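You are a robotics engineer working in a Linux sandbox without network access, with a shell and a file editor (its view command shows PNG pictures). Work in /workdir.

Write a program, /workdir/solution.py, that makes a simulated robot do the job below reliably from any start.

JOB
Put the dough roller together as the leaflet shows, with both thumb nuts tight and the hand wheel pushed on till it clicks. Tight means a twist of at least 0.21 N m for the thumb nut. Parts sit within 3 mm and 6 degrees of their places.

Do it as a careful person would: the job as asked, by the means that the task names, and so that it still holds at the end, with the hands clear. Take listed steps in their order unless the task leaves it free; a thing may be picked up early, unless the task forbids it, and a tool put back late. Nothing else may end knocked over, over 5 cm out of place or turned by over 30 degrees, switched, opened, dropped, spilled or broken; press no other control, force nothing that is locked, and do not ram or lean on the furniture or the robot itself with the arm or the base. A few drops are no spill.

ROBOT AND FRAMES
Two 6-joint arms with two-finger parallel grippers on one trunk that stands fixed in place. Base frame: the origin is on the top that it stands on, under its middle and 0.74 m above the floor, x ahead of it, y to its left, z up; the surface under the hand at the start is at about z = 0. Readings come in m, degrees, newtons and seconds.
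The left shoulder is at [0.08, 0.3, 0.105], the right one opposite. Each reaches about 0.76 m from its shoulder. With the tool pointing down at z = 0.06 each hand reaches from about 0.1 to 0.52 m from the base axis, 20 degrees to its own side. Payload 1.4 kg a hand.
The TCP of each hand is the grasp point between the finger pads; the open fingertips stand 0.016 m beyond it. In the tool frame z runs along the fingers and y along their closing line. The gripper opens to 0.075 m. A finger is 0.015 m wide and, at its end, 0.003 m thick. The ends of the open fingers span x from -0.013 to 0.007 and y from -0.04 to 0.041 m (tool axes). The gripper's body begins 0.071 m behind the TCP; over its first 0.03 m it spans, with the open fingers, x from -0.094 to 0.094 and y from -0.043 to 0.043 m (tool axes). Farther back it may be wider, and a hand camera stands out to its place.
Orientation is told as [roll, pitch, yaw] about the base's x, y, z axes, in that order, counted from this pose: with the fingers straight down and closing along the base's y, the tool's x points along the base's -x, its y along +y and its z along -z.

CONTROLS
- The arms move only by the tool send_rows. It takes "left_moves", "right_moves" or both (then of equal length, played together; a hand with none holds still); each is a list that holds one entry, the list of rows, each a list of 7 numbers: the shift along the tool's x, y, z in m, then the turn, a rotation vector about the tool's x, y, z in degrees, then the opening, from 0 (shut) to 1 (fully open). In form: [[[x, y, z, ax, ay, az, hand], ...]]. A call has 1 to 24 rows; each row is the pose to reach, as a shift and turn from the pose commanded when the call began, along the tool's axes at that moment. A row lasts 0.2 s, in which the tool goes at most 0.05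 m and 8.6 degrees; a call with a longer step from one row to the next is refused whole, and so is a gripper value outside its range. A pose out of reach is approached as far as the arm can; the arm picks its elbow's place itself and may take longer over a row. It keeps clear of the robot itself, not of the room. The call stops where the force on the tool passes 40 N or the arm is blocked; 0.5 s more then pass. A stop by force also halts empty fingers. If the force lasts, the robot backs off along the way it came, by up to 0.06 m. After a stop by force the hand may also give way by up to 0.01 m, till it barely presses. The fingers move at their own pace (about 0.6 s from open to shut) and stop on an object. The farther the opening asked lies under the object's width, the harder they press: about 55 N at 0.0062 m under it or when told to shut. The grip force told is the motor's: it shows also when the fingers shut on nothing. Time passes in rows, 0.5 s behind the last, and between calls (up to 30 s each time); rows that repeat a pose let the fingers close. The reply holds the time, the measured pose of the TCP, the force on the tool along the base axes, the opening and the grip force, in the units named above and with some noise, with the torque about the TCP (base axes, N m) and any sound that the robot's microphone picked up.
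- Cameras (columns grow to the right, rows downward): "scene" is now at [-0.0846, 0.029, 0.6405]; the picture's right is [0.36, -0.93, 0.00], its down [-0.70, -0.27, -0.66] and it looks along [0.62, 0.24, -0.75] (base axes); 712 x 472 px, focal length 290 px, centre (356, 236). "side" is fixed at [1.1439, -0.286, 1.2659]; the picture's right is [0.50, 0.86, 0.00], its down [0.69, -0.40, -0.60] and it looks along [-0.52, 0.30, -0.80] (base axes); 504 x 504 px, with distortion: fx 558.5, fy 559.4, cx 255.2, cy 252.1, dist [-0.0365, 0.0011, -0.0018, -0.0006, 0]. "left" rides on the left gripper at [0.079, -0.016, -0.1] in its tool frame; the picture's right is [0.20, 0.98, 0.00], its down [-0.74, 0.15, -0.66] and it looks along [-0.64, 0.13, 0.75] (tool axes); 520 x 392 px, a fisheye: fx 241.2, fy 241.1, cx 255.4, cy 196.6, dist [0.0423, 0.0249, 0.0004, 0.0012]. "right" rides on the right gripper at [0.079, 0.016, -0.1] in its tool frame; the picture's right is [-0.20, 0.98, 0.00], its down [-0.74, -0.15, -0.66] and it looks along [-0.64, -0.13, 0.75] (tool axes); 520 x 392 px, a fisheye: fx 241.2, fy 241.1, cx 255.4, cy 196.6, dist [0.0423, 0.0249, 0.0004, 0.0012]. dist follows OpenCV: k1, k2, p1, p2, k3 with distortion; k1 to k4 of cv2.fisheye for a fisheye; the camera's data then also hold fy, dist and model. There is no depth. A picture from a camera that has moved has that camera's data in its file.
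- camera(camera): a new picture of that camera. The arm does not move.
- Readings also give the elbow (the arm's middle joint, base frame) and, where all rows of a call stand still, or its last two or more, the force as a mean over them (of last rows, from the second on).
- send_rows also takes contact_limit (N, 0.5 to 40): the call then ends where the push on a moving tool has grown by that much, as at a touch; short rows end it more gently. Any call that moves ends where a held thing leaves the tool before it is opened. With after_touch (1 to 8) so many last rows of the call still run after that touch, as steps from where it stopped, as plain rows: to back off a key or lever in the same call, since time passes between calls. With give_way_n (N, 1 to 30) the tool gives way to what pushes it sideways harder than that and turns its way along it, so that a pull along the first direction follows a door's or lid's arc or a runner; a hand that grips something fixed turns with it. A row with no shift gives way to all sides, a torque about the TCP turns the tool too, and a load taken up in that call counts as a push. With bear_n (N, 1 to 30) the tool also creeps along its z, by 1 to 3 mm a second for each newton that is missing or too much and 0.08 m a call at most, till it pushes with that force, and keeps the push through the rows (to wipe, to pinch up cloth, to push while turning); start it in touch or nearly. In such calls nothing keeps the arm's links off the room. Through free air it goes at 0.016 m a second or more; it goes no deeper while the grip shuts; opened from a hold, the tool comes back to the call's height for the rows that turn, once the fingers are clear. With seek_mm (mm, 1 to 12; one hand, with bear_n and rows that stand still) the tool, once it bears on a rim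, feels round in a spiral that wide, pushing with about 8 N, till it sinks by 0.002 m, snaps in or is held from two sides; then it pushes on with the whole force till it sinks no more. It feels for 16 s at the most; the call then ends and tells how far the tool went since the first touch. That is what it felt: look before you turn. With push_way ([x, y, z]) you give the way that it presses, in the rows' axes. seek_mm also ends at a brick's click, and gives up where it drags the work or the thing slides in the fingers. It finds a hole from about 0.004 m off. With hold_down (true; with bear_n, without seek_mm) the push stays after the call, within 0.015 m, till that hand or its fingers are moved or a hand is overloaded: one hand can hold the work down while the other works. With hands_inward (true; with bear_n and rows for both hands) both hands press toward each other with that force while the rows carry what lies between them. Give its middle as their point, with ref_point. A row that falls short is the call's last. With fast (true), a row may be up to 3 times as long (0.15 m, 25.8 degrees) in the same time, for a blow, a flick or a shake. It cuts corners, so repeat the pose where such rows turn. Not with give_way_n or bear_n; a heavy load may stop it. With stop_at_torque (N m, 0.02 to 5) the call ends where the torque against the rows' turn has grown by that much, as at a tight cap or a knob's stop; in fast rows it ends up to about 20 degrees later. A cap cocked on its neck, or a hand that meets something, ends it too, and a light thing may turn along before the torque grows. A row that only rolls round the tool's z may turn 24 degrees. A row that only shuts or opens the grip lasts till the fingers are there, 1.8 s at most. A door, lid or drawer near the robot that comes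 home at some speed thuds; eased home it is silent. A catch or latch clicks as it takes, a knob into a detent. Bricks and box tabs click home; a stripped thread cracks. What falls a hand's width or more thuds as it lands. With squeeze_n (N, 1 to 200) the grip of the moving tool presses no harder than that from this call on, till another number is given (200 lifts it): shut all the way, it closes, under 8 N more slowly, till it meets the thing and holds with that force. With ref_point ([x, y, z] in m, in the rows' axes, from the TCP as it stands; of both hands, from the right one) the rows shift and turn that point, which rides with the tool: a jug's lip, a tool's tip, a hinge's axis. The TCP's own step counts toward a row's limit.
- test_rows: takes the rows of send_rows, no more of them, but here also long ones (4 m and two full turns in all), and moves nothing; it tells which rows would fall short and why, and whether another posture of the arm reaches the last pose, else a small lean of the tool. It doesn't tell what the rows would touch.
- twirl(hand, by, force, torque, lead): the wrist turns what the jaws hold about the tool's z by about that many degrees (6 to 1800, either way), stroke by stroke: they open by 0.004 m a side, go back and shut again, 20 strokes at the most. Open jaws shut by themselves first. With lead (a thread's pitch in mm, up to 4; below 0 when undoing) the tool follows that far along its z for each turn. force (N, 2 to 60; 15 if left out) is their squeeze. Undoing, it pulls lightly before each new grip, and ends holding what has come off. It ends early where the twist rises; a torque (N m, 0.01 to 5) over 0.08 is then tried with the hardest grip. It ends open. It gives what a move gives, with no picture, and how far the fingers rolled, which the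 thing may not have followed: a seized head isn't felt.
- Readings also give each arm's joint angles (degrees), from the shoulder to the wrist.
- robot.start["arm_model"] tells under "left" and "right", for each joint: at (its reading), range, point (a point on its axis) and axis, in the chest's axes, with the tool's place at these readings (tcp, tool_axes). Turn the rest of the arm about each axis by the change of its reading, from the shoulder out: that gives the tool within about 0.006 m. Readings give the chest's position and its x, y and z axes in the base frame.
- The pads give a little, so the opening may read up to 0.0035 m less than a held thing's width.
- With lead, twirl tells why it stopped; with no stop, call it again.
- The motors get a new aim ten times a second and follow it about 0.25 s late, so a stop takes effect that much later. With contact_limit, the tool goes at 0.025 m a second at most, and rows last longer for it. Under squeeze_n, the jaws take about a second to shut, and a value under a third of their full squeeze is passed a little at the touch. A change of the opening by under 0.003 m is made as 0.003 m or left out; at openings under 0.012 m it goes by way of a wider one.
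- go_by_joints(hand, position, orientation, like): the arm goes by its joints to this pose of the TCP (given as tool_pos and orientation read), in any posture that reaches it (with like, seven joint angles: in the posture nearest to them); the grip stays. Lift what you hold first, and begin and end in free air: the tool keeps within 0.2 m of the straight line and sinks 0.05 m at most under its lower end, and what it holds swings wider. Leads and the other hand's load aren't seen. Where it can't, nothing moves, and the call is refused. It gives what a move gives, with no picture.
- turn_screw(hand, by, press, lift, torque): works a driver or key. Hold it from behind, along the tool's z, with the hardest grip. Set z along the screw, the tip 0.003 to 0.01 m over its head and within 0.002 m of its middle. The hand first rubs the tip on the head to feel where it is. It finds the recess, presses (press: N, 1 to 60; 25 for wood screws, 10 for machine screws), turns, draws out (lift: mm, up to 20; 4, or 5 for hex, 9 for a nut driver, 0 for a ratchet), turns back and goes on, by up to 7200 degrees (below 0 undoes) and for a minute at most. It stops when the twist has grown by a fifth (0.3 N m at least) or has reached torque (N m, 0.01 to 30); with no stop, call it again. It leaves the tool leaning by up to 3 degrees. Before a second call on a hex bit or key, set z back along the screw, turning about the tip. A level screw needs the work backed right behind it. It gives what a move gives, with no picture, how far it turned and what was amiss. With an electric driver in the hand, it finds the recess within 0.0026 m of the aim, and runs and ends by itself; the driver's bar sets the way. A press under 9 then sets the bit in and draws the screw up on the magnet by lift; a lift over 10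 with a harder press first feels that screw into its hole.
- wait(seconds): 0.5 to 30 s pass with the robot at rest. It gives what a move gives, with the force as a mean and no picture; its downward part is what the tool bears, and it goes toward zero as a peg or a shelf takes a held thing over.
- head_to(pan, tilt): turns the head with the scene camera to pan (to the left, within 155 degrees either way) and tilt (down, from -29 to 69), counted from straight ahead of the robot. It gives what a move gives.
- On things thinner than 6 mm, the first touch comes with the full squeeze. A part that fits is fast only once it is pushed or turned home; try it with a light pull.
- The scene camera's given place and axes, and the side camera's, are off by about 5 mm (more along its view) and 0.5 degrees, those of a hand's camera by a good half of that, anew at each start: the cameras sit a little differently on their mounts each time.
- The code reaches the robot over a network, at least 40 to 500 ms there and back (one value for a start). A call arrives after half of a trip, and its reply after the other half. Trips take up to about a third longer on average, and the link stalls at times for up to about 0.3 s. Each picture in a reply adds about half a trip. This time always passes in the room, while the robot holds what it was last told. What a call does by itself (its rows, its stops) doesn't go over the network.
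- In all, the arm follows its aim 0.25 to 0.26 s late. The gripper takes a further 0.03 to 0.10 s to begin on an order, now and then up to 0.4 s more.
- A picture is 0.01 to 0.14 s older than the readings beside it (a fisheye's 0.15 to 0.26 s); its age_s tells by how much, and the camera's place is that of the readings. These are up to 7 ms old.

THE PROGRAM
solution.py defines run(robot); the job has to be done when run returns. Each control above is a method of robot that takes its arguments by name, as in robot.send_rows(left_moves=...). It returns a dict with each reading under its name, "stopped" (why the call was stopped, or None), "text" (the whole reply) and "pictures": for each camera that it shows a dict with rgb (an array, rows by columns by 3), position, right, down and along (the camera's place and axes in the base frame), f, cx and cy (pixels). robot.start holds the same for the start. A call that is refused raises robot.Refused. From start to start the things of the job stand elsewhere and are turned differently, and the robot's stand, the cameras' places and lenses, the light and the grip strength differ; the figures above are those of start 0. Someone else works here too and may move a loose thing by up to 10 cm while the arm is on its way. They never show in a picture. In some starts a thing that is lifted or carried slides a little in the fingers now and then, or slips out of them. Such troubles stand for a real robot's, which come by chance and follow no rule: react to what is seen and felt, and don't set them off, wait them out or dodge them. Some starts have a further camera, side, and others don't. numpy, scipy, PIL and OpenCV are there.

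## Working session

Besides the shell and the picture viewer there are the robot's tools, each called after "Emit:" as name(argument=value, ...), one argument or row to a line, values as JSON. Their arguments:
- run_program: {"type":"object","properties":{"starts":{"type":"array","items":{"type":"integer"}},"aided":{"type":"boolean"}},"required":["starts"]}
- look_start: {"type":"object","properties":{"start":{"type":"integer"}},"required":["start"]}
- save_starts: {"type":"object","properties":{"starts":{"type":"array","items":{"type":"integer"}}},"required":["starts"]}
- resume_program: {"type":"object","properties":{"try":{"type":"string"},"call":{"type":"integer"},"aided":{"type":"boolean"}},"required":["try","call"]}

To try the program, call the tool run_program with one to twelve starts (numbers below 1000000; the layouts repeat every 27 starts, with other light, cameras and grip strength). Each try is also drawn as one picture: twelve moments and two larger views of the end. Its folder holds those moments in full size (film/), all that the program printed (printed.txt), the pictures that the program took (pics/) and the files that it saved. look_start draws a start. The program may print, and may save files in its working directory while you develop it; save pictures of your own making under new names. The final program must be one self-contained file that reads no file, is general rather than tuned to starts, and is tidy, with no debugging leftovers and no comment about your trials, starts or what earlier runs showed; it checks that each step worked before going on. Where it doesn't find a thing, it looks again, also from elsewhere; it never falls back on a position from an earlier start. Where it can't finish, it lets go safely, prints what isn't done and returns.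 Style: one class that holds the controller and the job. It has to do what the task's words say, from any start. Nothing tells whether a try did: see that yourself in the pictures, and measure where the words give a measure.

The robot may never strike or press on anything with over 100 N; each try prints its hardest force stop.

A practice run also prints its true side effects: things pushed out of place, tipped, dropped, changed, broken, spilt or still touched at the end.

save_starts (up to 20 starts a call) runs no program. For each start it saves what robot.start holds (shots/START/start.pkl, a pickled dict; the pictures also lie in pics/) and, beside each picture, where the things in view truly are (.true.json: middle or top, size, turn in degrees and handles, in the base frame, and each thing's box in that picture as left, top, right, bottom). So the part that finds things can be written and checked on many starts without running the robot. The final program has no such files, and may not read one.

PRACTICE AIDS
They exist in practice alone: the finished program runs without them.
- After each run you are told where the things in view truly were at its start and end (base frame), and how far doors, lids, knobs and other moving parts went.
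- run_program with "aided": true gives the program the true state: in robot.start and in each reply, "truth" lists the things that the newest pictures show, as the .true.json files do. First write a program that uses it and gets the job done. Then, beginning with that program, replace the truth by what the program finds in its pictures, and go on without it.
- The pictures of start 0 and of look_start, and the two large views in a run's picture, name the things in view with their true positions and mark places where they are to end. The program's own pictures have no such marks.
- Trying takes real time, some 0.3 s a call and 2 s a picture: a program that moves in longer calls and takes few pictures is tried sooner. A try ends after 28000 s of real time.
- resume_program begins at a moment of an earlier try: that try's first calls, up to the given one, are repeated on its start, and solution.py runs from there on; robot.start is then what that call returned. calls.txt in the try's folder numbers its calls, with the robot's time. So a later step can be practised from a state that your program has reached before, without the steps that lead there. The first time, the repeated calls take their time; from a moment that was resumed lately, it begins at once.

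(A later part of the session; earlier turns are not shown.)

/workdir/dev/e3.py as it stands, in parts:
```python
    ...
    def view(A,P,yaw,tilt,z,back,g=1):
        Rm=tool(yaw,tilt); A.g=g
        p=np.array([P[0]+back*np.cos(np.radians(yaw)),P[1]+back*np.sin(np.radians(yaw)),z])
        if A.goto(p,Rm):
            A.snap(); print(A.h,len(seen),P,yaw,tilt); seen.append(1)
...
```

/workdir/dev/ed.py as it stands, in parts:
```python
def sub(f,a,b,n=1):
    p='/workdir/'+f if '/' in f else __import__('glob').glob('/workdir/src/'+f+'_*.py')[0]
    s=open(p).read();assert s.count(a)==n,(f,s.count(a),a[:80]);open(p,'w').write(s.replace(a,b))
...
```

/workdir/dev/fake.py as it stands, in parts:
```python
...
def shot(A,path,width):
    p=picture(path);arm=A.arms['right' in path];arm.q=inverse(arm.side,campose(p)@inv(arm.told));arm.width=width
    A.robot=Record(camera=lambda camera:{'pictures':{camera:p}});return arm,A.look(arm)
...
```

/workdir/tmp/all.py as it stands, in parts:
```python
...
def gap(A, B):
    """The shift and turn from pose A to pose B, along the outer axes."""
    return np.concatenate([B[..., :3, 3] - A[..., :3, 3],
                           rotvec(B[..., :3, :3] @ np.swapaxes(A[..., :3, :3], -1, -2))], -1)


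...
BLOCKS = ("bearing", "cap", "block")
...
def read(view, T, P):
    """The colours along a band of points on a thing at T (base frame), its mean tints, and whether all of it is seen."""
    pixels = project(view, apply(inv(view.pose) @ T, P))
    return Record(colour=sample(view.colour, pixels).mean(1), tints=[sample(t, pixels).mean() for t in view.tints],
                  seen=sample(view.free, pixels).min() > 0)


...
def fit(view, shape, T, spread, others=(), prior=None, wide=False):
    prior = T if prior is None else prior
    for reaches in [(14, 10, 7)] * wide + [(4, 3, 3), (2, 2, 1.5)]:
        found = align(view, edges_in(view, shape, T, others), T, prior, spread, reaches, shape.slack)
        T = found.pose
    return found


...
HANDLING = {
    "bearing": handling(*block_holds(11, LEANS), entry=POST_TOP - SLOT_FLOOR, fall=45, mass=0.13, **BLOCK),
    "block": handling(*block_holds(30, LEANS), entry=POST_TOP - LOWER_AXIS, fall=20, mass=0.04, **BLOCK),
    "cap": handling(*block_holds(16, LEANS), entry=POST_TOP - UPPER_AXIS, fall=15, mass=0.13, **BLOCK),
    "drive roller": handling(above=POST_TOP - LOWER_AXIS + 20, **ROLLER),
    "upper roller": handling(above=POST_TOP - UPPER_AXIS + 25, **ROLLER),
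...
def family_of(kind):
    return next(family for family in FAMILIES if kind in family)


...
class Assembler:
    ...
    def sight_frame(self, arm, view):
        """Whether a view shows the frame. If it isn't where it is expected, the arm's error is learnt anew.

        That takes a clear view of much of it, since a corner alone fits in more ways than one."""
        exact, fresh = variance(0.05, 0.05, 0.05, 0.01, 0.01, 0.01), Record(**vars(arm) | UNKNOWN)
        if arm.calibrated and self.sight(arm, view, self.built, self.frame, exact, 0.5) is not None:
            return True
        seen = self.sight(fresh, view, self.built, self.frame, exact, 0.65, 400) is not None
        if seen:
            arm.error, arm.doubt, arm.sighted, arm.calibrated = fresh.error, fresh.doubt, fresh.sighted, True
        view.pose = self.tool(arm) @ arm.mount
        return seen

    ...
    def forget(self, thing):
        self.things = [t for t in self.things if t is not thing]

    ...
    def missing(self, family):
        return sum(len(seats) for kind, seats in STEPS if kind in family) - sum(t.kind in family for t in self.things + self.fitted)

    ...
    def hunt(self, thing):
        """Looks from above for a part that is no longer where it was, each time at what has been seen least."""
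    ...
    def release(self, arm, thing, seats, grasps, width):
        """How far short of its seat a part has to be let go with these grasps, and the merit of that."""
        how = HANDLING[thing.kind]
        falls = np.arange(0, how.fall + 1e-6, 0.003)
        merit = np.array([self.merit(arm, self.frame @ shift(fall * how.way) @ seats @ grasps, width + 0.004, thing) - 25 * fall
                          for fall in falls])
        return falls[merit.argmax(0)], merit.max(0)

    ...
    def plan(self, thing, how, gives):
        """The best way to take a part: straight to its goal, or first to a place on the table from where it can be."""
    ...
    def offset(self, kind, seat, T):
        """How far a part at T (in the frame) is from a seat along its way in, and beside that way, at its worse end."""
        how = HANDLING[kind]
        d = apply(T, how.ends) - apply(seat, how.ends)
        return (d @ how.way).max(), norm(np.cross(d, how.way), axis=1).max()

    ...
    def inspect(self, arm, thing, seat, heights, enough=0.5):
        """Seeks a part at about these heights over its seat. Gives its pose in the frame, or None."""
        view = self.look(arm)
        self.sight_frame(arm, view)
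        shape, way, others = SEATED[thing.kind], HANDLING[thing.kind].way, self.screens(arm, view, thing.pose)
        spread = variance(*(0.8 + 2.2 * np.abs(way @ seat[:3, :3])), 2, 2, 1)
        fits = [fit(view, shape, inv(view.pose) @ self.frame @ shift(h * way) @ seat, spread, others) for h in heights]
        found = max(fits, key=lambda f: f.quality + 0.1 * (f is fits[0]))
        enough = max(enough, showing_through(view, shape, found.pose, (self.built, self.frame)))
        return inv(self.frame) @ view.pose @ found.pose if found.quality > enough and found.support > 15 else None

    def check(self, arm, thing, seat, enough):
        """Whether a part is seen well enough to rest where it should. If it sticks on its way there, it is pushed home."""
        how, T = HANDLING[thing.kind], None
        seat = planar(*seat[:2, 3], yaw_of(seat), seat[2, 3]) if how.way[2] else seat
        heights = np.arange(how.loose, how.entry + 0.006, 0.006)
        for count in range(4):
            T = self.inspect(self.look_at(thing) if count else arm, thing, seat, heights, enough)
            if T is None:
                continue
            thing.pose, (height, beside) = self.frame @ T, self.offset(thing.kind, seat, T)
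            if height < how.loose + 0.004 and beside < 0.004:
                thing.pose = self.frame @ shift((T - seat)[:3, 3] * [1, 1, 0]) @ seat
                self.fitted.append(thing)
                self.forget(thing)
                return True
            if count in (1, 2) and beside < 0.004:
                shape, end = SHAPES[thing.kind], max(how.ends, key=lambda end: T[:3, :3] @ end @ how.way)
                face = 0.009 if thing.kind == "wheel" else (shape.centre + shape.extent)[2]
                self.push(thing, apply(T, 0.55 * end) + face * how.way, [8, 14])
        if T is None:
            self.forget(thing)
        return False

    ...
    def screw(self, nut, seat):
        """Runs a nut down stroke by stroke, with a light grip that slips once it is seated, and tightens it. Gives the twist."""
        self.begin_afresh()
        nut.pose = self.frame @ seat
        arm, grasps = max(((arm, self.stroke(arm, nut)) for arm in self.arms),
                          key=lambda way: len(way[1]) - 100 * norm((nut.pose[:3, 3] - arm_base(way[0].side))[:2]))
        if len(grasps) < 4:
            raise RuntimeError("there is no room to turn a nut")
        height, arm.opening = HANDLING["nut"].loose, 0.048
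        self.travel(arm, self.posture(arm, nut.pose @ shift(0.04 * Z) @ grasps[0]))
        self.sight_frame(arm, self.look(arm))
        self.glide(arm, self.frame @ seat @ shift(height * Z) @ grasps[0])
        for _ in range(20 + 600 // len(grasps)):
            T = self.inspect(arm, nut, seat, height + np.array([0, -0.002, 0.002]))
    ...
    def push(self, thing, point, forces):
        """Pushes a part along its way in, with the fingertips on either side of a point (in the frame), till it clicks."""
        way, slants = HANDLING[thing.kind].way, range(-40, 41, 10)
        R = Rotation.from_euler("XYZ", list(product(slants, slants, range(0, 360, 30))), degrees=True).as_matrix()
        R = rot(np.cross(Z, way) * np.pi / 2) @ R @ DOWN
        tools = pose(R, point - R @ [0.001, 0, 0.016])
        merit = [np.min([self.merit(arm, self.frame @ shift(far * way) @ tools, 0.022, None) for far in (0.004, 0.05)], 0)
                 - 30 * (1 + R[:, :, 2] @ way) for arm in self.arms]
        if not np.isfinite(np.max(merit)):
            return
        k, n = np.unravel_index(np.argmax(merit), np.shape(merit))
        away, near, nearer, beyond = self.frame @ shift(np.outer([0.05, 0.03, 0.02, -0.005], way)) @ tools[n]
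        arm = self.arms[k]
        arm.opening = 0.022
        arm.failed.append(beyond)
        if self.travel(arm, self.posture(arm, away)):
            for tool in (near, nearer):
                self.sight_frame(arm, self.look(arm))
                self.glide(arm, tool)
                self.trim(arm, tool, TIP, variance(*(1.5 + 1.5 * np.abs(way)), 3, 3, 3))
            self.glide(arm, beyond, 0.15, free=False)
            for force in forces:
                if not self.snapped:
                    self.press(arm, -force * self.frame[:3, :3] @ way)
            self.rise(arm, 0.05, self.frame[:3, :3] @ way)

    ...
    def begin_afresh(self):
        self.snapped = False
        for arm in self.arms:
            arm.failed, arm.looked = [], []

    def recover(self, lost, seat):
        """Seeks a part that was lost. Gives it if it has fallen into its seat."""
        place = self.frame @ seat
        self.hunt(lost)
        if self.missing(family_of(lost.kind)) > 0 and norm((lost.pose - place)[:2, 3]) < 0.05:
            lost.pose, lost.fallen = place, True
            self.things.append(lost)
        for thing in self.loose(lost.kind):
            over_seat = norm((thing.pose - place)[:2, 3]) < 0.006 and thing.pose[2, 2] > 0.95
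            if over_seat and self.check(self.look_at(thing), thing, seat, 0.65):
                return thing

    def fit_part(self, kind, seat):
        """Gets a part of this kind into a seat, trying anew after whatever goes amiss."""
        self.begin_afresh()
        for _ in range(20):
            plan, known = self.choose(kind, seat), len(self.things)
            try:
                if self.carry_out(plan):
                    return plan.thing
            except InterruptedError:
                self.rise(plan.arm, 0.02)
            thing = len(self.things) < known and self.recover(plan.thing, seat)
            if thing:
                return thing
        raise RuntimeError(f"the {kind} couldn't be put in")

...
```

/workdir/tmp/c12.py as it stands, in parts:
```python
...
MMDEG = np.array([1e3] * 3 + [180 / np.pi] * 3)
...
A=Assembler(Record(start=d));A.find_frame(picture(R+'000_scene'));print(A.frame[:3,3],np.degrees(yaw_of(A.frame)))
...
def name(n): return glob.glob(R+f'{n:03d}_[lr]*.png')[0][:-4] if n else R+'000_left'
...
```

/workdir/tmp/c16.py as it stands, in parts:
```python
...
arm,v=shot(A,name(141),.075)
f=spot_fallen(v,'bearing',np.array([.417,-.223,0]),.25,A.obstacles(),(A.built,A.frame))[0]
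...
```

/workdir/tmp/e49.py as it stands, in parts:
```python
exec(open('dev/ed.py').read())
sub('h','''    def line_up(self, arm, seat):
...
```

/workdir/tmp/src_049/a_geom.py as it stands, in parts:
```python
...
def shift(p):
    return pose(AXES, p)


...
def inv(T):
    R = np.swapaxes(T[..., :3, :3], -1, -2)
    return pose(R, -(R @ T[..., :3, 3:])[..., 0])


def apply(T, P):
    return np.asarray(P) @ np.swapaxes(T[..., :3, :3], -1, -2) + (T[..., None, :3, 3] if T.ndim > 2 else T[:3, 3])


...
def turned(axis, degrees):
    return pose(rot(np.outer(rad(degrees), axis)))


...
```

```bash
cd /workdir; sed -n 150,398p src/d_vision.py
```

```text
    return P[keep], (shape.tangent * shape.step)[index[keep]], shape.weight[index[keep]]


def match(view, pixels, normals, reach):
    """The offset along each normal to the likeliest edge in the picture, and how clear that edge is."""
    step = 0.5 if reach < 4 else 1.0
    across = np.arange(-reach - 1.5 * step - 0.5, reach + 1.5 * step + 0.51, step)
    along = np.multiply.outer([-1.0, 0, 1], normals[:, ::-1] * [1, -1]).swapaxes(0, 1)
    strip = sample(view.colour, pixels[:, None, None] + across[:, None, None] * normals[:, None, None] + along[:, None]).mean(2)
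    k = round(1 / step)
    slope = norm(strip[:, k:] - strip[:, :-k], axis=-1) / (strip[..., 0].mean(1, keepdims=True) + 25)
    across = (across[k:] + across[:-k]) / 2
    peak = (slope[:, 1:-1] >= slope[:, 2:]) & (slope[:, 1:-1] > slope[:, :-2])
    best = (peak * np.sqrt(np.minimum(slope[:, 1:-1], 0.2)) * np.exp(-(across[1:-1] / reach) ** 2)).argmax(1) + 1
    rows = np.arange(len(best))
    a, b, c = (slope[rows, best + k] for k in (-1, 0, 1))
    offset = across[best] + step * np.clip(0.5 * (a - c) / (a - 2 * b + c - 1e-9), -0.5, 0.5)
    return offset, ramp(b, 0.015, 0.075) * peak[rows, best - 1] * (sample(view.free, pixels + offset[:, None] * normals) > 0)


def align(view, edges, T, prior, spread, reaches, slack=0.0):
    """Moves pose T till the edge points lie on the picture's edges. `spread` is the prior's covariance.

    A seventh unknown lets the outline swell by a fraction of a pixel, as blur makes it do."""
    P, tangent, weight = edges
    if len(P) < 8:
        return Record(pose=T, quality=0.0, support=0.0, information=np.zeros((6, 6)))
    stiffness = np.eye(7) / 0.2 ** 2
    stiffness[:6, :6] = np.linalg.inv(spread)
    for reach in reaches:
        Q = apply(T, P)
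        pixels = project(view, Q)
        run = (project(view, Q + 0.01 * tangent @ T[:3, :3].T) - pixels) * 100
        normals = unit(run)[:, ::-1] * [1, -1]
        loose = np.hypot(1, slack * view.focal[0] / norm(Q, axis=1, keepdims=True))
        offset, clear = match(view, pixels, normals * loose, reach)
        share = weight * np.minimum(1, norm(run, axis=1) / 2)
        slope = np.stack([((project(view, Q + 1e-5 * e) - pixels) * normals).sum(1) * 1e5 for e in T[:3, :3].T], 1) / loose
        swell = (slope * (P - P.mean(0))).sum(1)
        J = np.column_stack([slope, np.cross(P, slope), unit(swell) * np.sqrt(len(P))])
        back, d = np.r_[gap(np.eye(4), inv(T) @ prior), 0], np.zeros(7)
        for scale in (0.6, 0.6, 0.25, 0.25, 0.25):
            trust = share * clear / (1 + ((offset - J @ d) / max(0.5, reach * scale)) ** 2) ** 2
            H = (J.T * trust) @ J
            d = np.linalg.solve(H + stiffness, J.T @ (trust * offset) + stiffness @ back)
        T = T @ twist(d[:6])
    support = (share * clear * (np.abs(offset - J @ d) < 0.8)).sum()
    return Record(pose=T, quality=support / share.sum(), support=support,
                  information=H[:6, :6] - np.outer(H[6, :6], H[6, :6]) / (H[6, 6] + stiffness[6, 6]))


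def fit(view, shape, T, spread, others=(), prior=None, wide=False):
    prior = T if prior is None else prior
    for reaches in [(14, 10, 7)] * wide + [(4, 3, 3), (2, 2, 1.5)]:
        found = align(view, edges_in(view, shape, T, others), T, prior, spread, reaches, shape.slack)
        T = found.pose
    return found


def showing_through(view, shape, T, assembly):
    """How well those edges of the assembly (its shape and pose) show that a thing at T (camera frame) would hide."""
    where = inv(view.pose) @ assembly[1]
    edges, core = edges_in(view, assembly[0], where), Record(**vars(shape) | {"half": shape.half - 0.0025})
    hidden = ray_hits(core, inv(T)[:3, 3], apply(where, edges[0]) @ T[:3, :3]).min(1) < 0.98
    found = align(view, [rows[hidden] for rows in edges], where, where, variance(0.2, 0.2, 0.2, 0.05, 0.05, 0.05), [1.5])
    return found.quality * ramp(found.support, 0, 15)


def agreement(view, shape, poses, depth, shades=False):
    """For each pose (camera frame), how well the shape's tints end at its outline, or at least their shades change."""
    eyes = inv(poses)[:, :3, 3] - shape.centre
    _, first, group = np.unique(np.round(np.column_stack([4 * unit(eyes), 2 * np.log2(norm(eyes, axis=1))])),
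                                axis=0, return_index=True, return_inverse=True)
    marks = np.float32([outline(shape, eye + shape.centre) for eye in eyes[first]])[group]
    pixels = np.array([project(view, apply(np.float32(poses), marks[..., :3] + way * depth * marks[..., 3:6])) for way in (-1, 1)])
    row, column = (np.int32(np.clip(pixels[..., 1 - k] + 0.5, 0, view.free.shape[k] - 1)) for k in (0, 1))
    (inner, outer), usable = view.tints[marks[..., 6].astype(int), row, column], view.free[row, column].all(0)
    if shades:
        outer = outer * ramp(np.ptp(np.log(view.colour[row, column, 0] + 25), axis=0), 0.15, 0.04)
    return ((inner - outer) * usable).sum(1) / np.maximum(usable.sum(1), 0.6 * usable.shape[1])


def climb(view, shape, poses, spread, rounds=5, count=300, shades=False):
    """A random search round these poses (camera frame), narrowing as it goes. Gives the best and its score."""
    random, root = np.random.default_rng(0), np.linalg.cholesky(spread + 1e-14 * np.eye(6))
    pixel = norm(apply(poses[0], shape.centre)) / view.focal[0]
    reach = np.sqrt(np.diag(spread)[:3].max() + np.diag(spread)[3:].max() * shape.extent.max() ** 2 / 2)
    for k in range(rounds):
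        steps = random.normal(size=(count, 6)) @ root.T * 0.55 ** k
        poses = np.concatenate([poses, poses[np.arange(count) % len(poses)] @ pose(rot(steps[:, 3:]), steps[:, :3])])
        score = agreement(view, shape, poses, float(np.clip(reach * 0.55 ** k / 2, 1.5 * pixel, 0.008)), shades)
        poses = poses[np.argsort(-score)[:8]]
    return poses[0], score.max()


def seek(view, shape, expected, spread, others=()):
    """Fits a shape that is about where it is expected, from the more starting points the worse it fits.

    An unlikely pose loses some of its quality."""
    random, root, best = np.random.default_rng(0), np.linalg.cholesky(spread), Record(quality=-1)
    for k in range(11):
        if k == 1:
            start = climb(view, shape, expected[None], 4 * spread)[0]
        else:
            start = expected if k < 3 else best.pose @ twist(1.5 * root @ random.normal(size=6))
        found = fit(view, shape, start, spread, others, expected, wide=k > 1)
        d = gap(np.eye(4), inv(expected) @ found.pose)
        found.quality -= 0.2 - 8 / (40 + d @ np.linalg.solve(spread, d))
        best = max(best, found, key=lambda f: f.quality)
        if best.quality > shape.good_fit - 0.015 * k:
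            break
    return best


def variance(*sigma):
    """A pose's covariance from its spread: three lengths in mm, three angles in degrees."""
    return np.diag(np.r_[np.array(sigma[:3]) / 1e3, rad(sigma[3:])] ** 2)


def leeway(shape):
    """How far off the pose of a fallen thing may be."""
    about = adjoint(shift(shape.centre))
    return about @ variance(4, 4, 4, *np.minimum(0.3 / shape.extent[[1, 0, 1]], 12)) @ about.T


def tinted(view, P, tint, hidden=0):
    """How much the picture has a tint at these points (base frame)."""
    pixels = project(view, apply(inv(view.pose), P))
    return np.where(sample(view.free, pixels) > 0, sample(view.tints[tint], pixels), hidden)


def spot(view, kind, centre, radius, count, allowed=None):
    """Looks for things of a kind that stand on the table round `centre`. Gives fits in the base frame, best first."""
    shape, rest, eye = SHAPES[kind], RESTS[kind], inv(view.pose)
    size = norm(shape.extent[:2])
    step = float(np.clip(size / 6, 0.005, 0.012))
    grid = np.array(list(product(np.arange(-radius, radius + step, step), repeat=2))) + centre[:2]
    grid = np.column_stack([grid, 0 * grid[:, 0] + apply(rest, shape.main.mid)[2]])
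    grid = grid[(tinted(view, grid, shape.main.tint, size > 0.15) > 0.3) | (kind in ("leaflet", "frame"))]
    grid = grid[allowed(grid)] if allowed and len(grid) else grid
    if not len(grid):
        return []
    period = PERIODS.get(kind, 2 * np.pi)
    yaws = np.arange(-period / 2, period / 2, min(1.6 * step / size, 0.5))
    pick = np.random.default_rng(0).permutation(len(grid) * len(yaws))[:30000]
    spots = np.column_stack([grid[pick // len(yaws), :2], yaws[pick % len(yaws)]])
    poses = eye @ planar(*spots.T) @ rest
    score = np.concatenate([agreement(view, shape, poses[k:k + 3000], min(0.8 * step, 0.008)) for k in range(0, len(poses), 3000)])
    turn = np.degrees(yaws[1] - yaws[0]) if len(yaws) > 1 else 0.1
    level, found = np.kron(np.eye(2), rest[:3, :3].T), []
    rough = level @ variance(*[step * 1e3] * 2, 1.5, 0, 0, turn) @ level.T
    while len(found) < count and score.max() > 0.15:
        close = norm(spots[:, :2] - spots[score.argmax(), :2], axis=1) < max(0.03, 0.35 * size)
        tries, left = [], np.where(close, score, -1)
        while len(tries) < 3 and left.max() > 0.65 * score.max():
            best = left.argmax()
            T, colour = climb(view, shape, poses[best:best + 1], rough, 4, 150)
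            tries.append(fit(view, shape, T, level @ variance(5, 5, 2, 0.5, 0.5, 8) @ level.T))
            tries[-1].colour = colour
            left[np.abs(wrap(spots[:, 2] - spots[best, 2], period)) < 0.6] = -1
        found.append(max(tries, key=lambda f: f.quality + 2 * f.colour))
        found[-1].pose = view.pose @ found[-1].pose
        score[close] = -1
    return sorted(found, key=lambda f: -f.quality - f.colour)


def relief(P, obstacles):
    """How high the obstacles stand at these places on the table."""
    heights = np.zeros(len(P))
    for z in np.arange(0.003, 0.17, 0.003):
        heights[room_for(P[:, None] + z * Z, 0.0, obstacles, 0.002) < 0.001] = z
    return heights


def tumbled(view, kind, centre, radius, obstacles, count=150000):
    """Random poses in which a thing rests on the table or on the obstacles where the picture has its tint, and how steadily."""
    shape, random, steps = SHAPES[kind], np.random.default_rng(0), np.arange(-radius, radius, 0.004)
    grid = np.array(list(product(steps + centre[0], steps + centre[1], [0])))
    ground = np.float32(relief(grid, obstacles)).reshape(len(steps), -1)
    heights = np.linspace(ground, cv2.dilate(ground, np.ones([int(shape.extent.max() / 0.002)] * 2)), 5) + 0.012
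    likely = tinted(view, grid + heights.reshape(5, -1, 1) * Z, shape.main.tint).max(0) > 0.3
    weight = (likely + 1e-9) / (1 + (2 * norm((grid - centre)[:, :2], axis=1) / radius) ** 2) ** 2
    lean = random.normal(size=(count, 3)) * np.minimum(0.02 / shape.extent[[1, 0, 2]], 0.5) * random.integers(2, size=(count, 3))
    R = rot(np.outer(random.uniform(0, 2 * np.pi, count), Z)) @ rot(lean) @ random.choice(LIES[kind][:, :3, :3], count)
    places, P = random.choice(grid, count, p=weight / weight.sum()), shape.P[::len(shape.P) // 40] - shape.centre
    P, within = np.float32([P, np.clip(P, 0.004 - shape.extent, shape.extent - 0.004)])[:, None] @ np.float32(R).swapaxes(1, 2)
    sunk = sample(ground, (within + (places - grid[0])[:, None])[..., 1::-1] / 0.004) - P[..., 2]
    propped = np.min([np.where(P @ way > 0, sunk, -1).max(1) for way in turned(Z, range(0, 360, 60))[:, :3, 0]], 0)
    return pose(R, places + np.outer(sunk.max(1), Z) - R @ shape.centre), ramp(sunk.max(1) - propped, 0.02, 0.003)


def spot_fallen(view, kind, centre, radius, obstacles, assembly):
    """Looks for things of a kind that may lie anyhow. Gives fits in the base frame, best first."""
    view = Record(**vars(view) | {"tints": tints_of(view, 21)})
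    shape, eye, shades, found = SHAPES[kind], inv(view.pose), kind not in BLOCKS, []
    poses, steady = tumbled(view, kind, centre, radius, obstacles)
    inside = tinted(view, apply(poses, shape.main.mid + 0.7 * shape.main.half * CORNERS), shape.main.tint, 0.5).mean(1)
    few = np.argsort(-inside - 0.25 * steady)[:30000]
    poses, flat = eye @ poses[few], np.abs(poses[few, 2, :3]) > 0.999
    score = np.concatenate([agreement(view, shape, part, 0.004, shades) for part in np.split(poses, 10)]) * (0.7 + 0.3 * steady[few])
    middles, screens = apply(poses, shape.centre[None])[:, 0], [(other, eye @ T) for other, T in obstacles]
    spread = leeway(shape)

    def fitted(T, way=fit):
        """A fit, which counts for less if little of it is seen, if it sticks in something, or if it hides nothing."""
        found = way(view, shape, T, spread, screens)
        found.colour = agreement(view, shape, found.pose[None], 0.002, shades)[0]
        if found.quality > 0.55:
            P = apply(view.pose @ found.pose, shape.P[::3])
            share = len(edges_in(view, shape, found.pose, screens)[0]) / len(seen_edges(shape, inv(found.pose)[:3, 3])[0])
            found.quality *= (ramp(share, -0.4, 0.7) * ramp(min(room_for(P, 0.0, obstacles), P[:, 2].min() / 2), -0.02, -0.003)
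                              * ramp(showing_through(view, shape, found.pose, assembly), 1.5, 0.3))
        found.merit = found.quality + found.colour / 2
        return found

    while len(found) < 6 and score.max() > 0.2:
        close = norm(np.cross(middles, unit(middles[score.argmax()])), axis=1) < 0.03
        tries, left = [], np.where(close & (score > 0.55 * score.max()), score, 0)
        for group in [*flat.T] * 2 + [True] * 7:
            best = np.argmax(left * group)
            if left[best]:
                tries += [fitted(poses[best]), fitted(climb(view, shape, poses[[best]], spread, 4, 150, shades)[0])]
                alike = (np.abs((poses[:, :3, :3] * poses[best, :3, :3]).sum(1)) > 1 - 2 * spread[5, 5]).all(1)
                left[alike & (norm(middles - middles[best], axis=1) < 0.012)] = 0
        T = max(tries, key=lambda f: f.merit).pose
        found.append(max(fitted(T), fitted(T, seek), fitted(T @ FLIPS[kind]), key=lambda f: f.merit))
        found[-1].pose = view.pose @ found[-1].pose
        score[close] = -1
    return sorted(found, key=lambda f: -f.merit)


def spot_tins(view, xs, ys):
    """Looks for tins by their edges alone, since they mirror the table's colour. Gives poses in the base frame."""
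    shape, eye = SHAPES["tin"], view.pose[:3, 3]
    x, y = np.array(list(product(xs, ys))).T
    poses = inv(view.pose) @ planar(x, y, np.arctan2(y - eye[1], x - eye[0]))
    _, P, out = seen_edges(shape, inv(poses)[:, :3, 3].mean(0))
    inner, outer = (project(view, apply(poses, P + way * 0.005 * out)) for way in (-1, 1))
    a, b = sample(view.colour, inner), sample(view.colour, outer)
    contrast = np.minimum(norm(a - b, axis=-1) / (a[..., 0] + b[..., 0] + 50), 0.1)
    score, found = (contrast * sample(view.free, inner) * sample(view.free, outer)).mean(1), []
    for _ in range(3):
        close = np.hypot(x - x[score.argmax()], y - y[score.argmax()]) < 0.1
        fits = [fit(view, shape, T, variance(10, 10, 2, 0.3, 0.3, 0.1)) for T in poses[np.argsort(-score * close)[:4]]]
        found.append(max(fits, key=lambda f: f.quality * f.support))
        score[close] = 0
    return [view.pose @ f.pose for f in found if f.quality > 0.42 and f.support > 70]
```

```bash
cd /workdir; cat > tmp/e50.py <<'EOF'
exec(open('dev/ed.py').read())
sub('g',"falls = np.arange(0, how.fall + 1e-6, 0.003)\n","falls = np.arange(0, how.fall + 1e-6, 0.003)[::-1]\n")
sub('h','''        """Seeks a part at about these heights over its seat. Gives its pose in the frame, or None."""''',
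 '''        """Seeks a part at about these heights over its seat, where a block may be cocked. Gives its pose in the frame, or None."""''')
sub('h','''        fits = [fit(view, shape, inv(view.pose) @ self.frame @ shift(h * way) @ seat, spread, others) for h in heights]
        found = max(fits, key=lambda f: f.quality + 0.1 * (f is fits[0]))
''','''        starts = inv(view.pose) @ self.frame @ shift(np.outer(heights, way)) @ seat
        fits = [fit(view, shape, T, spread, others) for T in starts]
        for T, cocked in product(starts[-4:], turned(Y, [15, -15])) if thing.kind in BLOCKS else ():
            fits.append(fit(view, shape, T @ cocked, 3 * spread, others))
            fits[-1].quality -= 0.1
        found = max(fits, key=lambda f: f.quality + 0.1 * (f is fits[0]))
''')
sub('h','''            if count in (1, 2) and beside < 0.004:
''','''            if count in (1, 2) and beside < 0.005:
''')
sub('h','''                self.push(thing, apply(T, 0.55 * end) + face * how.way, [8, 14])
''','''                high_side = np.clip(0.1 * T[2, 0], -0.012, 0.012) * X if thing.kind in BLOCKS else 0.55 * end
                self.push(thing, apply(T, high_side + face * how.way), [8, 14])
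''')
sub('h','''        way, slants = HANDLING[thing.kind].way, range(-40, 41, 10)
        R = Rotation.from_euler("XYZ", list(product(slants, slants, range(0, 360, 30))), degrees=True).as_matrix()
''','''        way, slants, headings = HANDLING[thing.kind].way, range(-40, 41, 10), range(0, 360, 180 if thing.kind in BLOCKS else 30)
        R = Rotation.from_euler("XYZ", list(product(slants, slants, headings)), degrees=True).as_matrix()
''')
sub('h','''        place = self.frame @ seat
        self.hunt(lost)
''','''        place = self.frame @ seat
        self.forget(lost)
        self.hunt(lost)
''')
sub('h','''        self.begin_afresh()
        for _ in range(20):
            plan, known''','''        self.begin_afresh()
        lost = None
        for _ in range(20):
            plan, known''')
sub('h','''            thing = len(self.things) < known and self.recover(plan.thing, seat)
''','''            lost = plan.thing if len(self.things) < known else lost
            thing = lost and self.missing(family_of(lost.kind)) > 0 and self.recover(lost, seat)
''')
sub('f',"exact, 0.65, 400) is not None","exact, 0.65 if arm.calibrated else 0.55, 350) is not None")
EOF
python3 tmp/e50.py; cat dev/lib.py; cat src/a_geom.py | sed -n 1,90p; cat tmp/c15.py tmp/c16.py
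```

```text
import glob,json,pickle,sys,time
import os
_s=''.join(open(_f).read() for _f in sorted(glob.glob('/workdir/src/*.py')));open('/workdir/tmp/all.py','w').write(_s);exec(compile(_s,'/workdir/tmp/all.py','exec'))
np.set_printoptions(suppress=True,linewidth=170,precision=4)
def picture(path):
    d=json.load(open(path+'.json')); d['rgb']=cv2.imread(path+'.png')[...,::-1].copy(); return d
def sheet(ims,cols,out,gamma=1):
    h=max(i.shape[0] for i in ims);w=max(i.shape[1] for i in ims);rows=-(-len(ims)//cols)
    W=np.zeros((rows*h,cols*w,3),np.uint8)
    for k,im in enumerate(ims): W[k//cols*h:k//cols*h+im.shape[0],k%cols*w:k%cols*w+im.shape[1]]=im
    cv2.imwrite(out,(255*(W[...,::-1]/255.)**gamma).astype(np.uint8))
COLS=[(0,255,0),(0,255,255),(255,0,255),(255,255,0)]
def draw(view,items,sc=2,crop=None,occ=True):
    "items: (shape, pose in camera frame)"
    im=cv2.resize(view.rgb,None,fx=sc,fy=sc,interpolation=cv2.INTER_CUBIC);im=(255*(im/255.)**.8).astype(np.uint8);us=[]
    for k,(sh,T) in enumerate(items):
        P=edges_in(view,sh,T,[it for j,it in enumerate(items) if j!=k] if occ else ())[0]
        if not len(P): us.append(np.zeros((0,2)));continue
        uv=project(view,apply(T,P));us.append(uv)
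        for u in (uv+.5)*sc-.5: cv2.circle(im,(int(round(u[0])),int(round(u[1]))),0 if sc<4 else 1,COLS[k%4],-1)
    if crop is not None and len(us[0]):
        lo=np.maximum((us[0].min(0)-crop)*sc,0).astype(int);hi=((us[0].max(0)+crop)*sc).astype(int);im=im[lo[1]:hi[1],lo[0]:hi[0]]
    return im[::-1,::-1].copy() if view.fisheye else im
def tintim(v):
    C=np.array([[0,0,0],[255,255,255],[255,0,0],[0,80,255],[0,200,0],[255,200,0]]);im=np.clip(np.tensordot(v.tints,C,(0,0)),0,255).astype(np.uint8);im[v.free==0]//=4;im[v.free==0]+=40
    return im[::-1,::-1].copy() if v.fisheye else im
def scenes(st): return [f[:-4] for f in sorted(glob.glob(glob.glob(f'/workdir/runs/00[789]_start{st}/pics')[0]+'/*scene.png'))]
def marks(view,shape,T,others=(),sc=2,im=None):
    "edge points coloured by support: green on edge, red off, blue no edge"
    P,tangent,weight=edges_in(view,shape,T,others);Q=apply(T,P);px=project(view,Q);run=(project(view,Q+.01*tangent@T[:3,:3].T)-px)*100
    off,clear=match(view,px,unit(run)[:,::-1]*[1,-1],2)
    im=cv2.resize(view.rgb,None,fx=sc,fy=sc,interpolation=cv2.INTER_CUBIC);im=(255*(im/255.)**.8).astype(np.uint8)
    for u,o,c in zip((px+.5)*sc-.5,off,clear): cv2.circle(im,(int(round(u[0])),int(round(u[1]))),1,(0,120,255) if c<.4 else (0,255,0) if abs(o)<.9 else (255,0,255),-1)
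    return im[::-1,::-1].copy() if view.fisheye else im
"""Puts the dough roller together as its leaflet shows.

Every part is found by fitting its edge model to a picture. The hand's camera sees the held
part and the frame together, so a part is lined up by sight and then let down by feel.
Lengths are in metres and angles in radians, except in the models, which are in millimetres.
"""
from contextlib import suppress
from itertools import product
from types import SimpleNamespace as Record

import cv2
import numpy as np
from scipy.spatial import Delaunay
from scipy.spatial.transform import Rotation

rad, norm = np.radians, np.linalg.norm
X, Y, Z = AXES = np.eye(3)
CORNERS = np.array(list(product((-1, 1), repeat=3)))
DOWN = np.diag([-1.0, 1.0, -1.0])


# ---------------------------------------------------------------- poses

def unit(v):
    return v / (norm(v, axis=-1, keepdims=True) + 1e-12)


def rot(vector):
    return Rotation.from_rotvec(np.array(vector, float)).as_matrix()


def rotvec(R):
    return Rotation.from_matrix(np.array(R, float)).as_rotvec()


def pose(R=AXES, p=(0, 0, 0)):
    T = np.zeros(np.broadcast_shapes(np.shape(R)[:-2], np.shape(p)[:-1]) + (4, 4))
    T[..., :3, :3], T[..., :3, 3], T[..., 3, 3] = R, p, 1
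    return T


def shift(p):
    return pose(AXES, p)


def planar(x, y, yaw, z=0.0):
    return pose(rot(np.multiply.outer(yaw, Z)), np.stack(np.broadcast_arrays(x, y, z), -1))


def inv(T):
    R = np.swapaxes(T[..., :3, :3], -1, -2)
    return pose(R, -(R @ T[..., :3, 3:])[..., 0])


def apply(T, P):
    return np.asarray(P) @ np.swapaxes(T[..., :3, :3], -1, -2) + (T[..., None, :3, 3] if T.ndim > 2 else T[:3, 3])


def twist(d):
    return pose(rot(d[3:]), d[:3])


def adjoint(T):
    """Carries a twist from a pose's own frame to the outer one."""
    carry = np.kron(np.eye(2), T[:3, :3])
    carry[:3, 3:] = np.cross(T[:3, 3], T[:3, :3].T).T
    return carry


def turned(axis, degrees):
    return pose(rot(np.outer(rad(degrees), axis)))


def gap(A, B):
    """The shift and turn from pose A to pose B, along the outer axes."""
    return np.concatenate([B[..., :3, 3] - A[..., :3, 3],
                           rotvec(B[..., :3, :3] @ np.swapaxes(A[..., :3, :3], -1, -2))], -1)


def likeness(poses, others):
    """For each pose, how many of the others are about the same."""
    return sum(np.exp(-4 * (((poses - T) * [1, 1, 1, 10]) ** 2).sum((-1, -2))) for T in others)


def between(A, B, count):
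    d = np.outer(np.arange(1, count + 1) / count, gap(A, B))
    return pose(rot(d[:, 3:]) @ A[:3, :3], A[:3, 3] + d[:, :3])


def yaw_of(T):
exec(open('tmp/c13.py').read())
cf(36,.075,near(.356,-.136));cf(38,.075,near(.209,-.128));cf(41,.041,near(.209,-.128))
for n in (52,54,59): sf(n,.025)
sf(75,.075)
cf(79,.041,near(.356,-.136))
for t in [t for t in A.things if t.kind=='bearing']: A.lose(t)
A.fitted.append(Record(kind='bearing',pose=A.frame@STEPS[0][1][0]))
def sv(n,c):
    arm,v=sf(n,.075)
    for T,q,fallen in A.sightings(v,BUSHES,c,.25): print('      sighting q %.2f'%q,fallen,(apply(T,SHAPES['bearing'].centre)*1e3).round(),T[2,:3].round(2))
    A.survey(v,c,.25);show()
sv(99,np.array([.38,-.1,0]))
A.loose('bearing')
cf(105,.075,near(.344,-.035));cf(108,.075,near(.219,-.038));cf(111,.075,near(.43,-.023))
t=near(.344,-.035);cf(117,.057,t)
arm,v=shot(A,name(141),.075)
f=spot_fallen(v,'bearing',np.array([.417,-.223,0]),.25,A.obstacles(),(A.built,A.frame))[0]
t.pose=f.pose;g=t.pose@inv(lie_of(t));t.pose=planar(.402,-.222,yaw_of(g))@lie_of(t);t.sure=False;t.fallen=False
cf(136,.075,t)
A.distrust(t) if any(t is x for x in A.things) else None
c=np.array([.402,-.222,0])
sv(141,c);cf(144,.075,near(.402,-.222));sv(146,c);cf(149,.075,A.things[-1]);sv(152,np.array([.46,-.07,0]))
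exec(open('tmp/c13.py').read())
cf(36,.075,near(.356,-.136));cf(38,.075,near(.209,-.128));cf(41,.041,near(.209,-.128))
for n in (52,54,59): sf(n,.025)
sf(75,.075)
cf(79,.041,near(.356,-.136))
for t in [t for t in A.things if t.kind=='bearing']: A.lose(t)
A.fitted.append(Record(kind='bearing',pose=A.frame@STEPS[0][1][0]))
def sv(n,c):
    arm,v=sf(n,.075)
    for T,q,fallen in A.sightings(v,BUSHES,c,.25): print('      sighting q %.2f'%q,fallen,(apply(T,SHAPES['bearing'].centre)*1e3).round(),T[2,:3].round(2))
    A.survey(v,c,.25);show()
sv(99,np.array([.38,-.1,0]))
A.loose('bearing')
cf(105,.075,near(.344,-.035));cf(108,.075,near(.219,-.038));cf(111,.075,near(.43,-.023))
t=near(.344,-.035);cf(117,.057,t)
arm,v=shot(A,name(141),.075)
f=spot_fallen(v,'bearing',np.array([.417,-.223,0]),.25,A.obstacles(),(A.built,A.frame))[0]
t.pose=f.pose;g=t.pose@inv(lie_of(t));t.pose=planar(.402,-.222,yaw_of(g))@lie_of(t);t.sure=False;t.fallen=False
cf(136,.075,t)
A.distrust(t) if any(t is x for x in A.things) else None
c=np.array([.402,-.222,0])

on_table = [T[:2, 3] for shape, T in A.obstacles() if shape is not SHAPES["tin"]]+[arm_base(arm.side)[:2] for arm in A.arms]
A.places = PLACES[Delaunay(on_table).find_simplex(PLACES[:, :2]) >= 0]
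print([(T[:2,3]*1e3).round() for s,T in A.fixtures])
for n in (141,144):
    sv(n,c);t0=time.time();p=A.choose('bearing',STEPS[0][1][1]);print(p.arm.name,p.thing.kind,p.thing.pose[:3,3],p.merit,p.reach,p.goal[:3,3],p.goal[2,:3],time.time()-t0)
    pickle.dump((0,{k:v for k,v in vars(A).items() if k not in('robot','reply')},None),open(f'tmp/s162_{n}.pkl','wb'))
    A.distrust(p.thing)
```

```bash
cd /workdir; sed -e '/^for n,w in ((273/,$d' tmp/c12.py > tmp/c20.py; cat >> tmp/c20.py <<'EOF'
how=HANDLING['cap'];heights=np.arange(how.loose, how.entry + 0.006, 0.006)
import os
ns=sorted(int(os.path.basename(f)[:3]) for f in glob.glob(R+'[23]??_[lr]*.png'))
for n in [n for n in ns if 285<n<375]:
  for w in (.075,):
    arm,v=shot(A,name(n),w);FITS.clear()
    T=A.inspect(arm,cap,seat,heights,.55)
    print(n,arm.name,np.round([f.quality for f in FITS[-13:]],2),None if T is None else ((gap(seat,T)*MMDEG).round(1),np.round(A.offset('cap',seat,T),4)))
EOF
python3 tmp/c20.py
```

```text
[0.4094 0.139  0.    ] 2.825382176797098
[-0.7394  4.083  -5.2698  0.0928 -0.0577  0.0087]
[-1.7305 -0.6088  0.2817 -0.1637  0.0221  0.0297]
0 True 0.83 1231 [ 0.4  0.3 -0.2  2.1 -3.3 -0.4] [3.1 0.4] [-0.2  0.  -0.2  0.1  0.1 -0. ]
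9 True 0.58 534 [ 1.9 -0.9 -0.5  0.8 -0.7 -0.9] [-7.   1.5] [ 0.1  0.5 -0.2  0.1 -0.  -0. ]
252 True 0.79 956 [ 0.6  0.3 -0.1  2.2 -3.1 -0.2] [ 3.9 -0.5] [-0.8 -0.1  0.1 -0.  -0.3 -0. ]
289 left [0.51 0.49 0.58 0.67 0.55 0.46 0.41 0.68 0.46 0.49 0.51 0.38 0.41] (array([-0.7,  0.7, 11.8,  0.4, 17.7,  0.2]), array([0.0118, 0.001 ]))
291 left [0.55 0.54 0.59 0.53 0.55 0.78 0.36 0.78 0.34 0.76 0.42 0.41 0.43] (array([-1.2, -0.1, 11.3, -0.5, 17.6, -0.5]), array([0.0113, 0.0012]))
293 left [0.43 0.45 0.42 0.41 0.31 0.81 0.25 0.81 0.22 0.3  0.32 0.21 0.33] (array([-1.8,  0.3, 11.1,  0.2, 16.9, -0.2]), array([0.0111, 0.0018]))
296 left [0.33 0.35 0.38 0.41 0.28 0.82 0.22 0.84 0.23 0.36 0.22 0.24 0.19] (array([-2. ,  0.2, 11.4, -0.3, 16.9, -0.4]), array([0.0114, 0.002 ]))
308 left [0.34 0.47 0.52 0.48 0.49 0.74 0.23 0.74 0.27 0.38 0.21 0.32 0.3 ] (array([-1.4, -0.4, 10.4, -1.3, 15.3,  0.5]), array([0.0104, 0.0015]))
310 left [0.41 0.42 0.36 0.42 0.29 0.75 0.26 0.77 0.21 0.41 0.23 0.22 0.25] (array([-1.4, -0.6, 11.4, -1.6, 16.4,  0.1]), array([0.0114, 0.0016]))
314 left [0.39 0.33 0.33 0.37 0.26 0.38 0.18 0.73 0.25 0.31 0.17 0.23 0.24] (array([-1.3, -0.6, 11.9, -1.3, 16.3,  0.1]), array([0.0119, 0.0015]))
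323 left [0.37 0.38 0.51 0.46 0.44 0.68 0.22 0.68 0.33 0.43 0.33 0.28 0.35] (array([-1.2,  0.1, 12.1,  0.3, 15.7, -0.1]), array([0.0121, 0.0012]))
328 right [0.36 0.47 0.56 0.53 0.29 0.57 0.21 0.63 0.28 0.37 0.28 0.2  0.16] (array([-1.2, -0.3, 10.3,  1. , 14.2, -0.1]), array([0.0103, 0.0013]))
332 left [0.55 0.51 0.6  0.59 0.51 0.65 0.41 0.6  0.36 0.61 0.33 0.48 0.5 ] (array([ 0.6,  0.2,  8.5,  1.1, 14.1,  0.7]), array([0.0085, 0.0007]))
334 left [0.4  0.51 0.43 0.45 0.35 0.42 0.26 0.85 0.31 0.86 0.22 0.27 0.18] (array([-0.5, -0.5, 15.2,  0.6, 16.5,  0.3]), array([0.0152, 0.0007]))
337 left [0.48 0.49 0.49 0.49 0.4  0.63 0.33 0.63 0.37 0.6  0.36 0.33 0.43] (array([-0.2, -0.2, 11.1,  0.6, 14.6,  0.5]), array([0.0111, 0.0003]))
339 left [0.34 0.45 0.5  0.31 0.33 0.71 0.14 0.71 0.27 0.42 0.22 0.29 0.24] (array([-0.8, -0.5, 11.4, -0.1, 13.6, -0.1]), array([0.0114, 0.0009]))
343 left [0.41 0.43 0.54 0.4  0.31 0.52 0.33 0.79 0.19 0.32 0.2  0.28 0.26] (array([-1.7, -0.2, 11.9,  1.2, 15.3,  0.1]), array([0.0119, 0.0017]))
345 left [0.34 0.4  0.44 0.46 0.46 0.67 0.3  0.7  0.27 0.67 0.31 0.35 0.29] (array([-1.1, -0.1, 12.5,  0.3, 16. ,  0.2]), array([0.0125, 0.0011]))
348 left [0.54 0.63 0.64 0.58 0.59 0.72 0.36 0.77 0.45 0.77 0.47 0.77 0.43] (array([-1.9,  0.5, 14.2,  1.3, 16.4,  0.1]), array([0.0142, 0.002 ]))
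350 left [0.5  0.42 0.59 0.63 0.53 0.71 0.34 0.76 0.44 0.74 0.44 0.47 0.32] (array([-1.4,  1.3, 12.2,  6.3, 14.1, -0.6]), array([0.0122, 0.0019]))
354 right [ 0.   0.   0.   0.   0.  -0.1 -0.1 -0.1 -0.1 -0.1 -0.1 -0.1 -0.1] None
361 right [ 0.   0.   0.   0.   0.  -0.1 -0.1 -0.1 -0.1 -0.1 -0.1 -0.1 -0.1] None
371 left [ 0.   0.   0.   0.   0.  -0.1 -0.1 -0.1 -0.1 -0.1 -0.1 -0.1 -0.1] None
```

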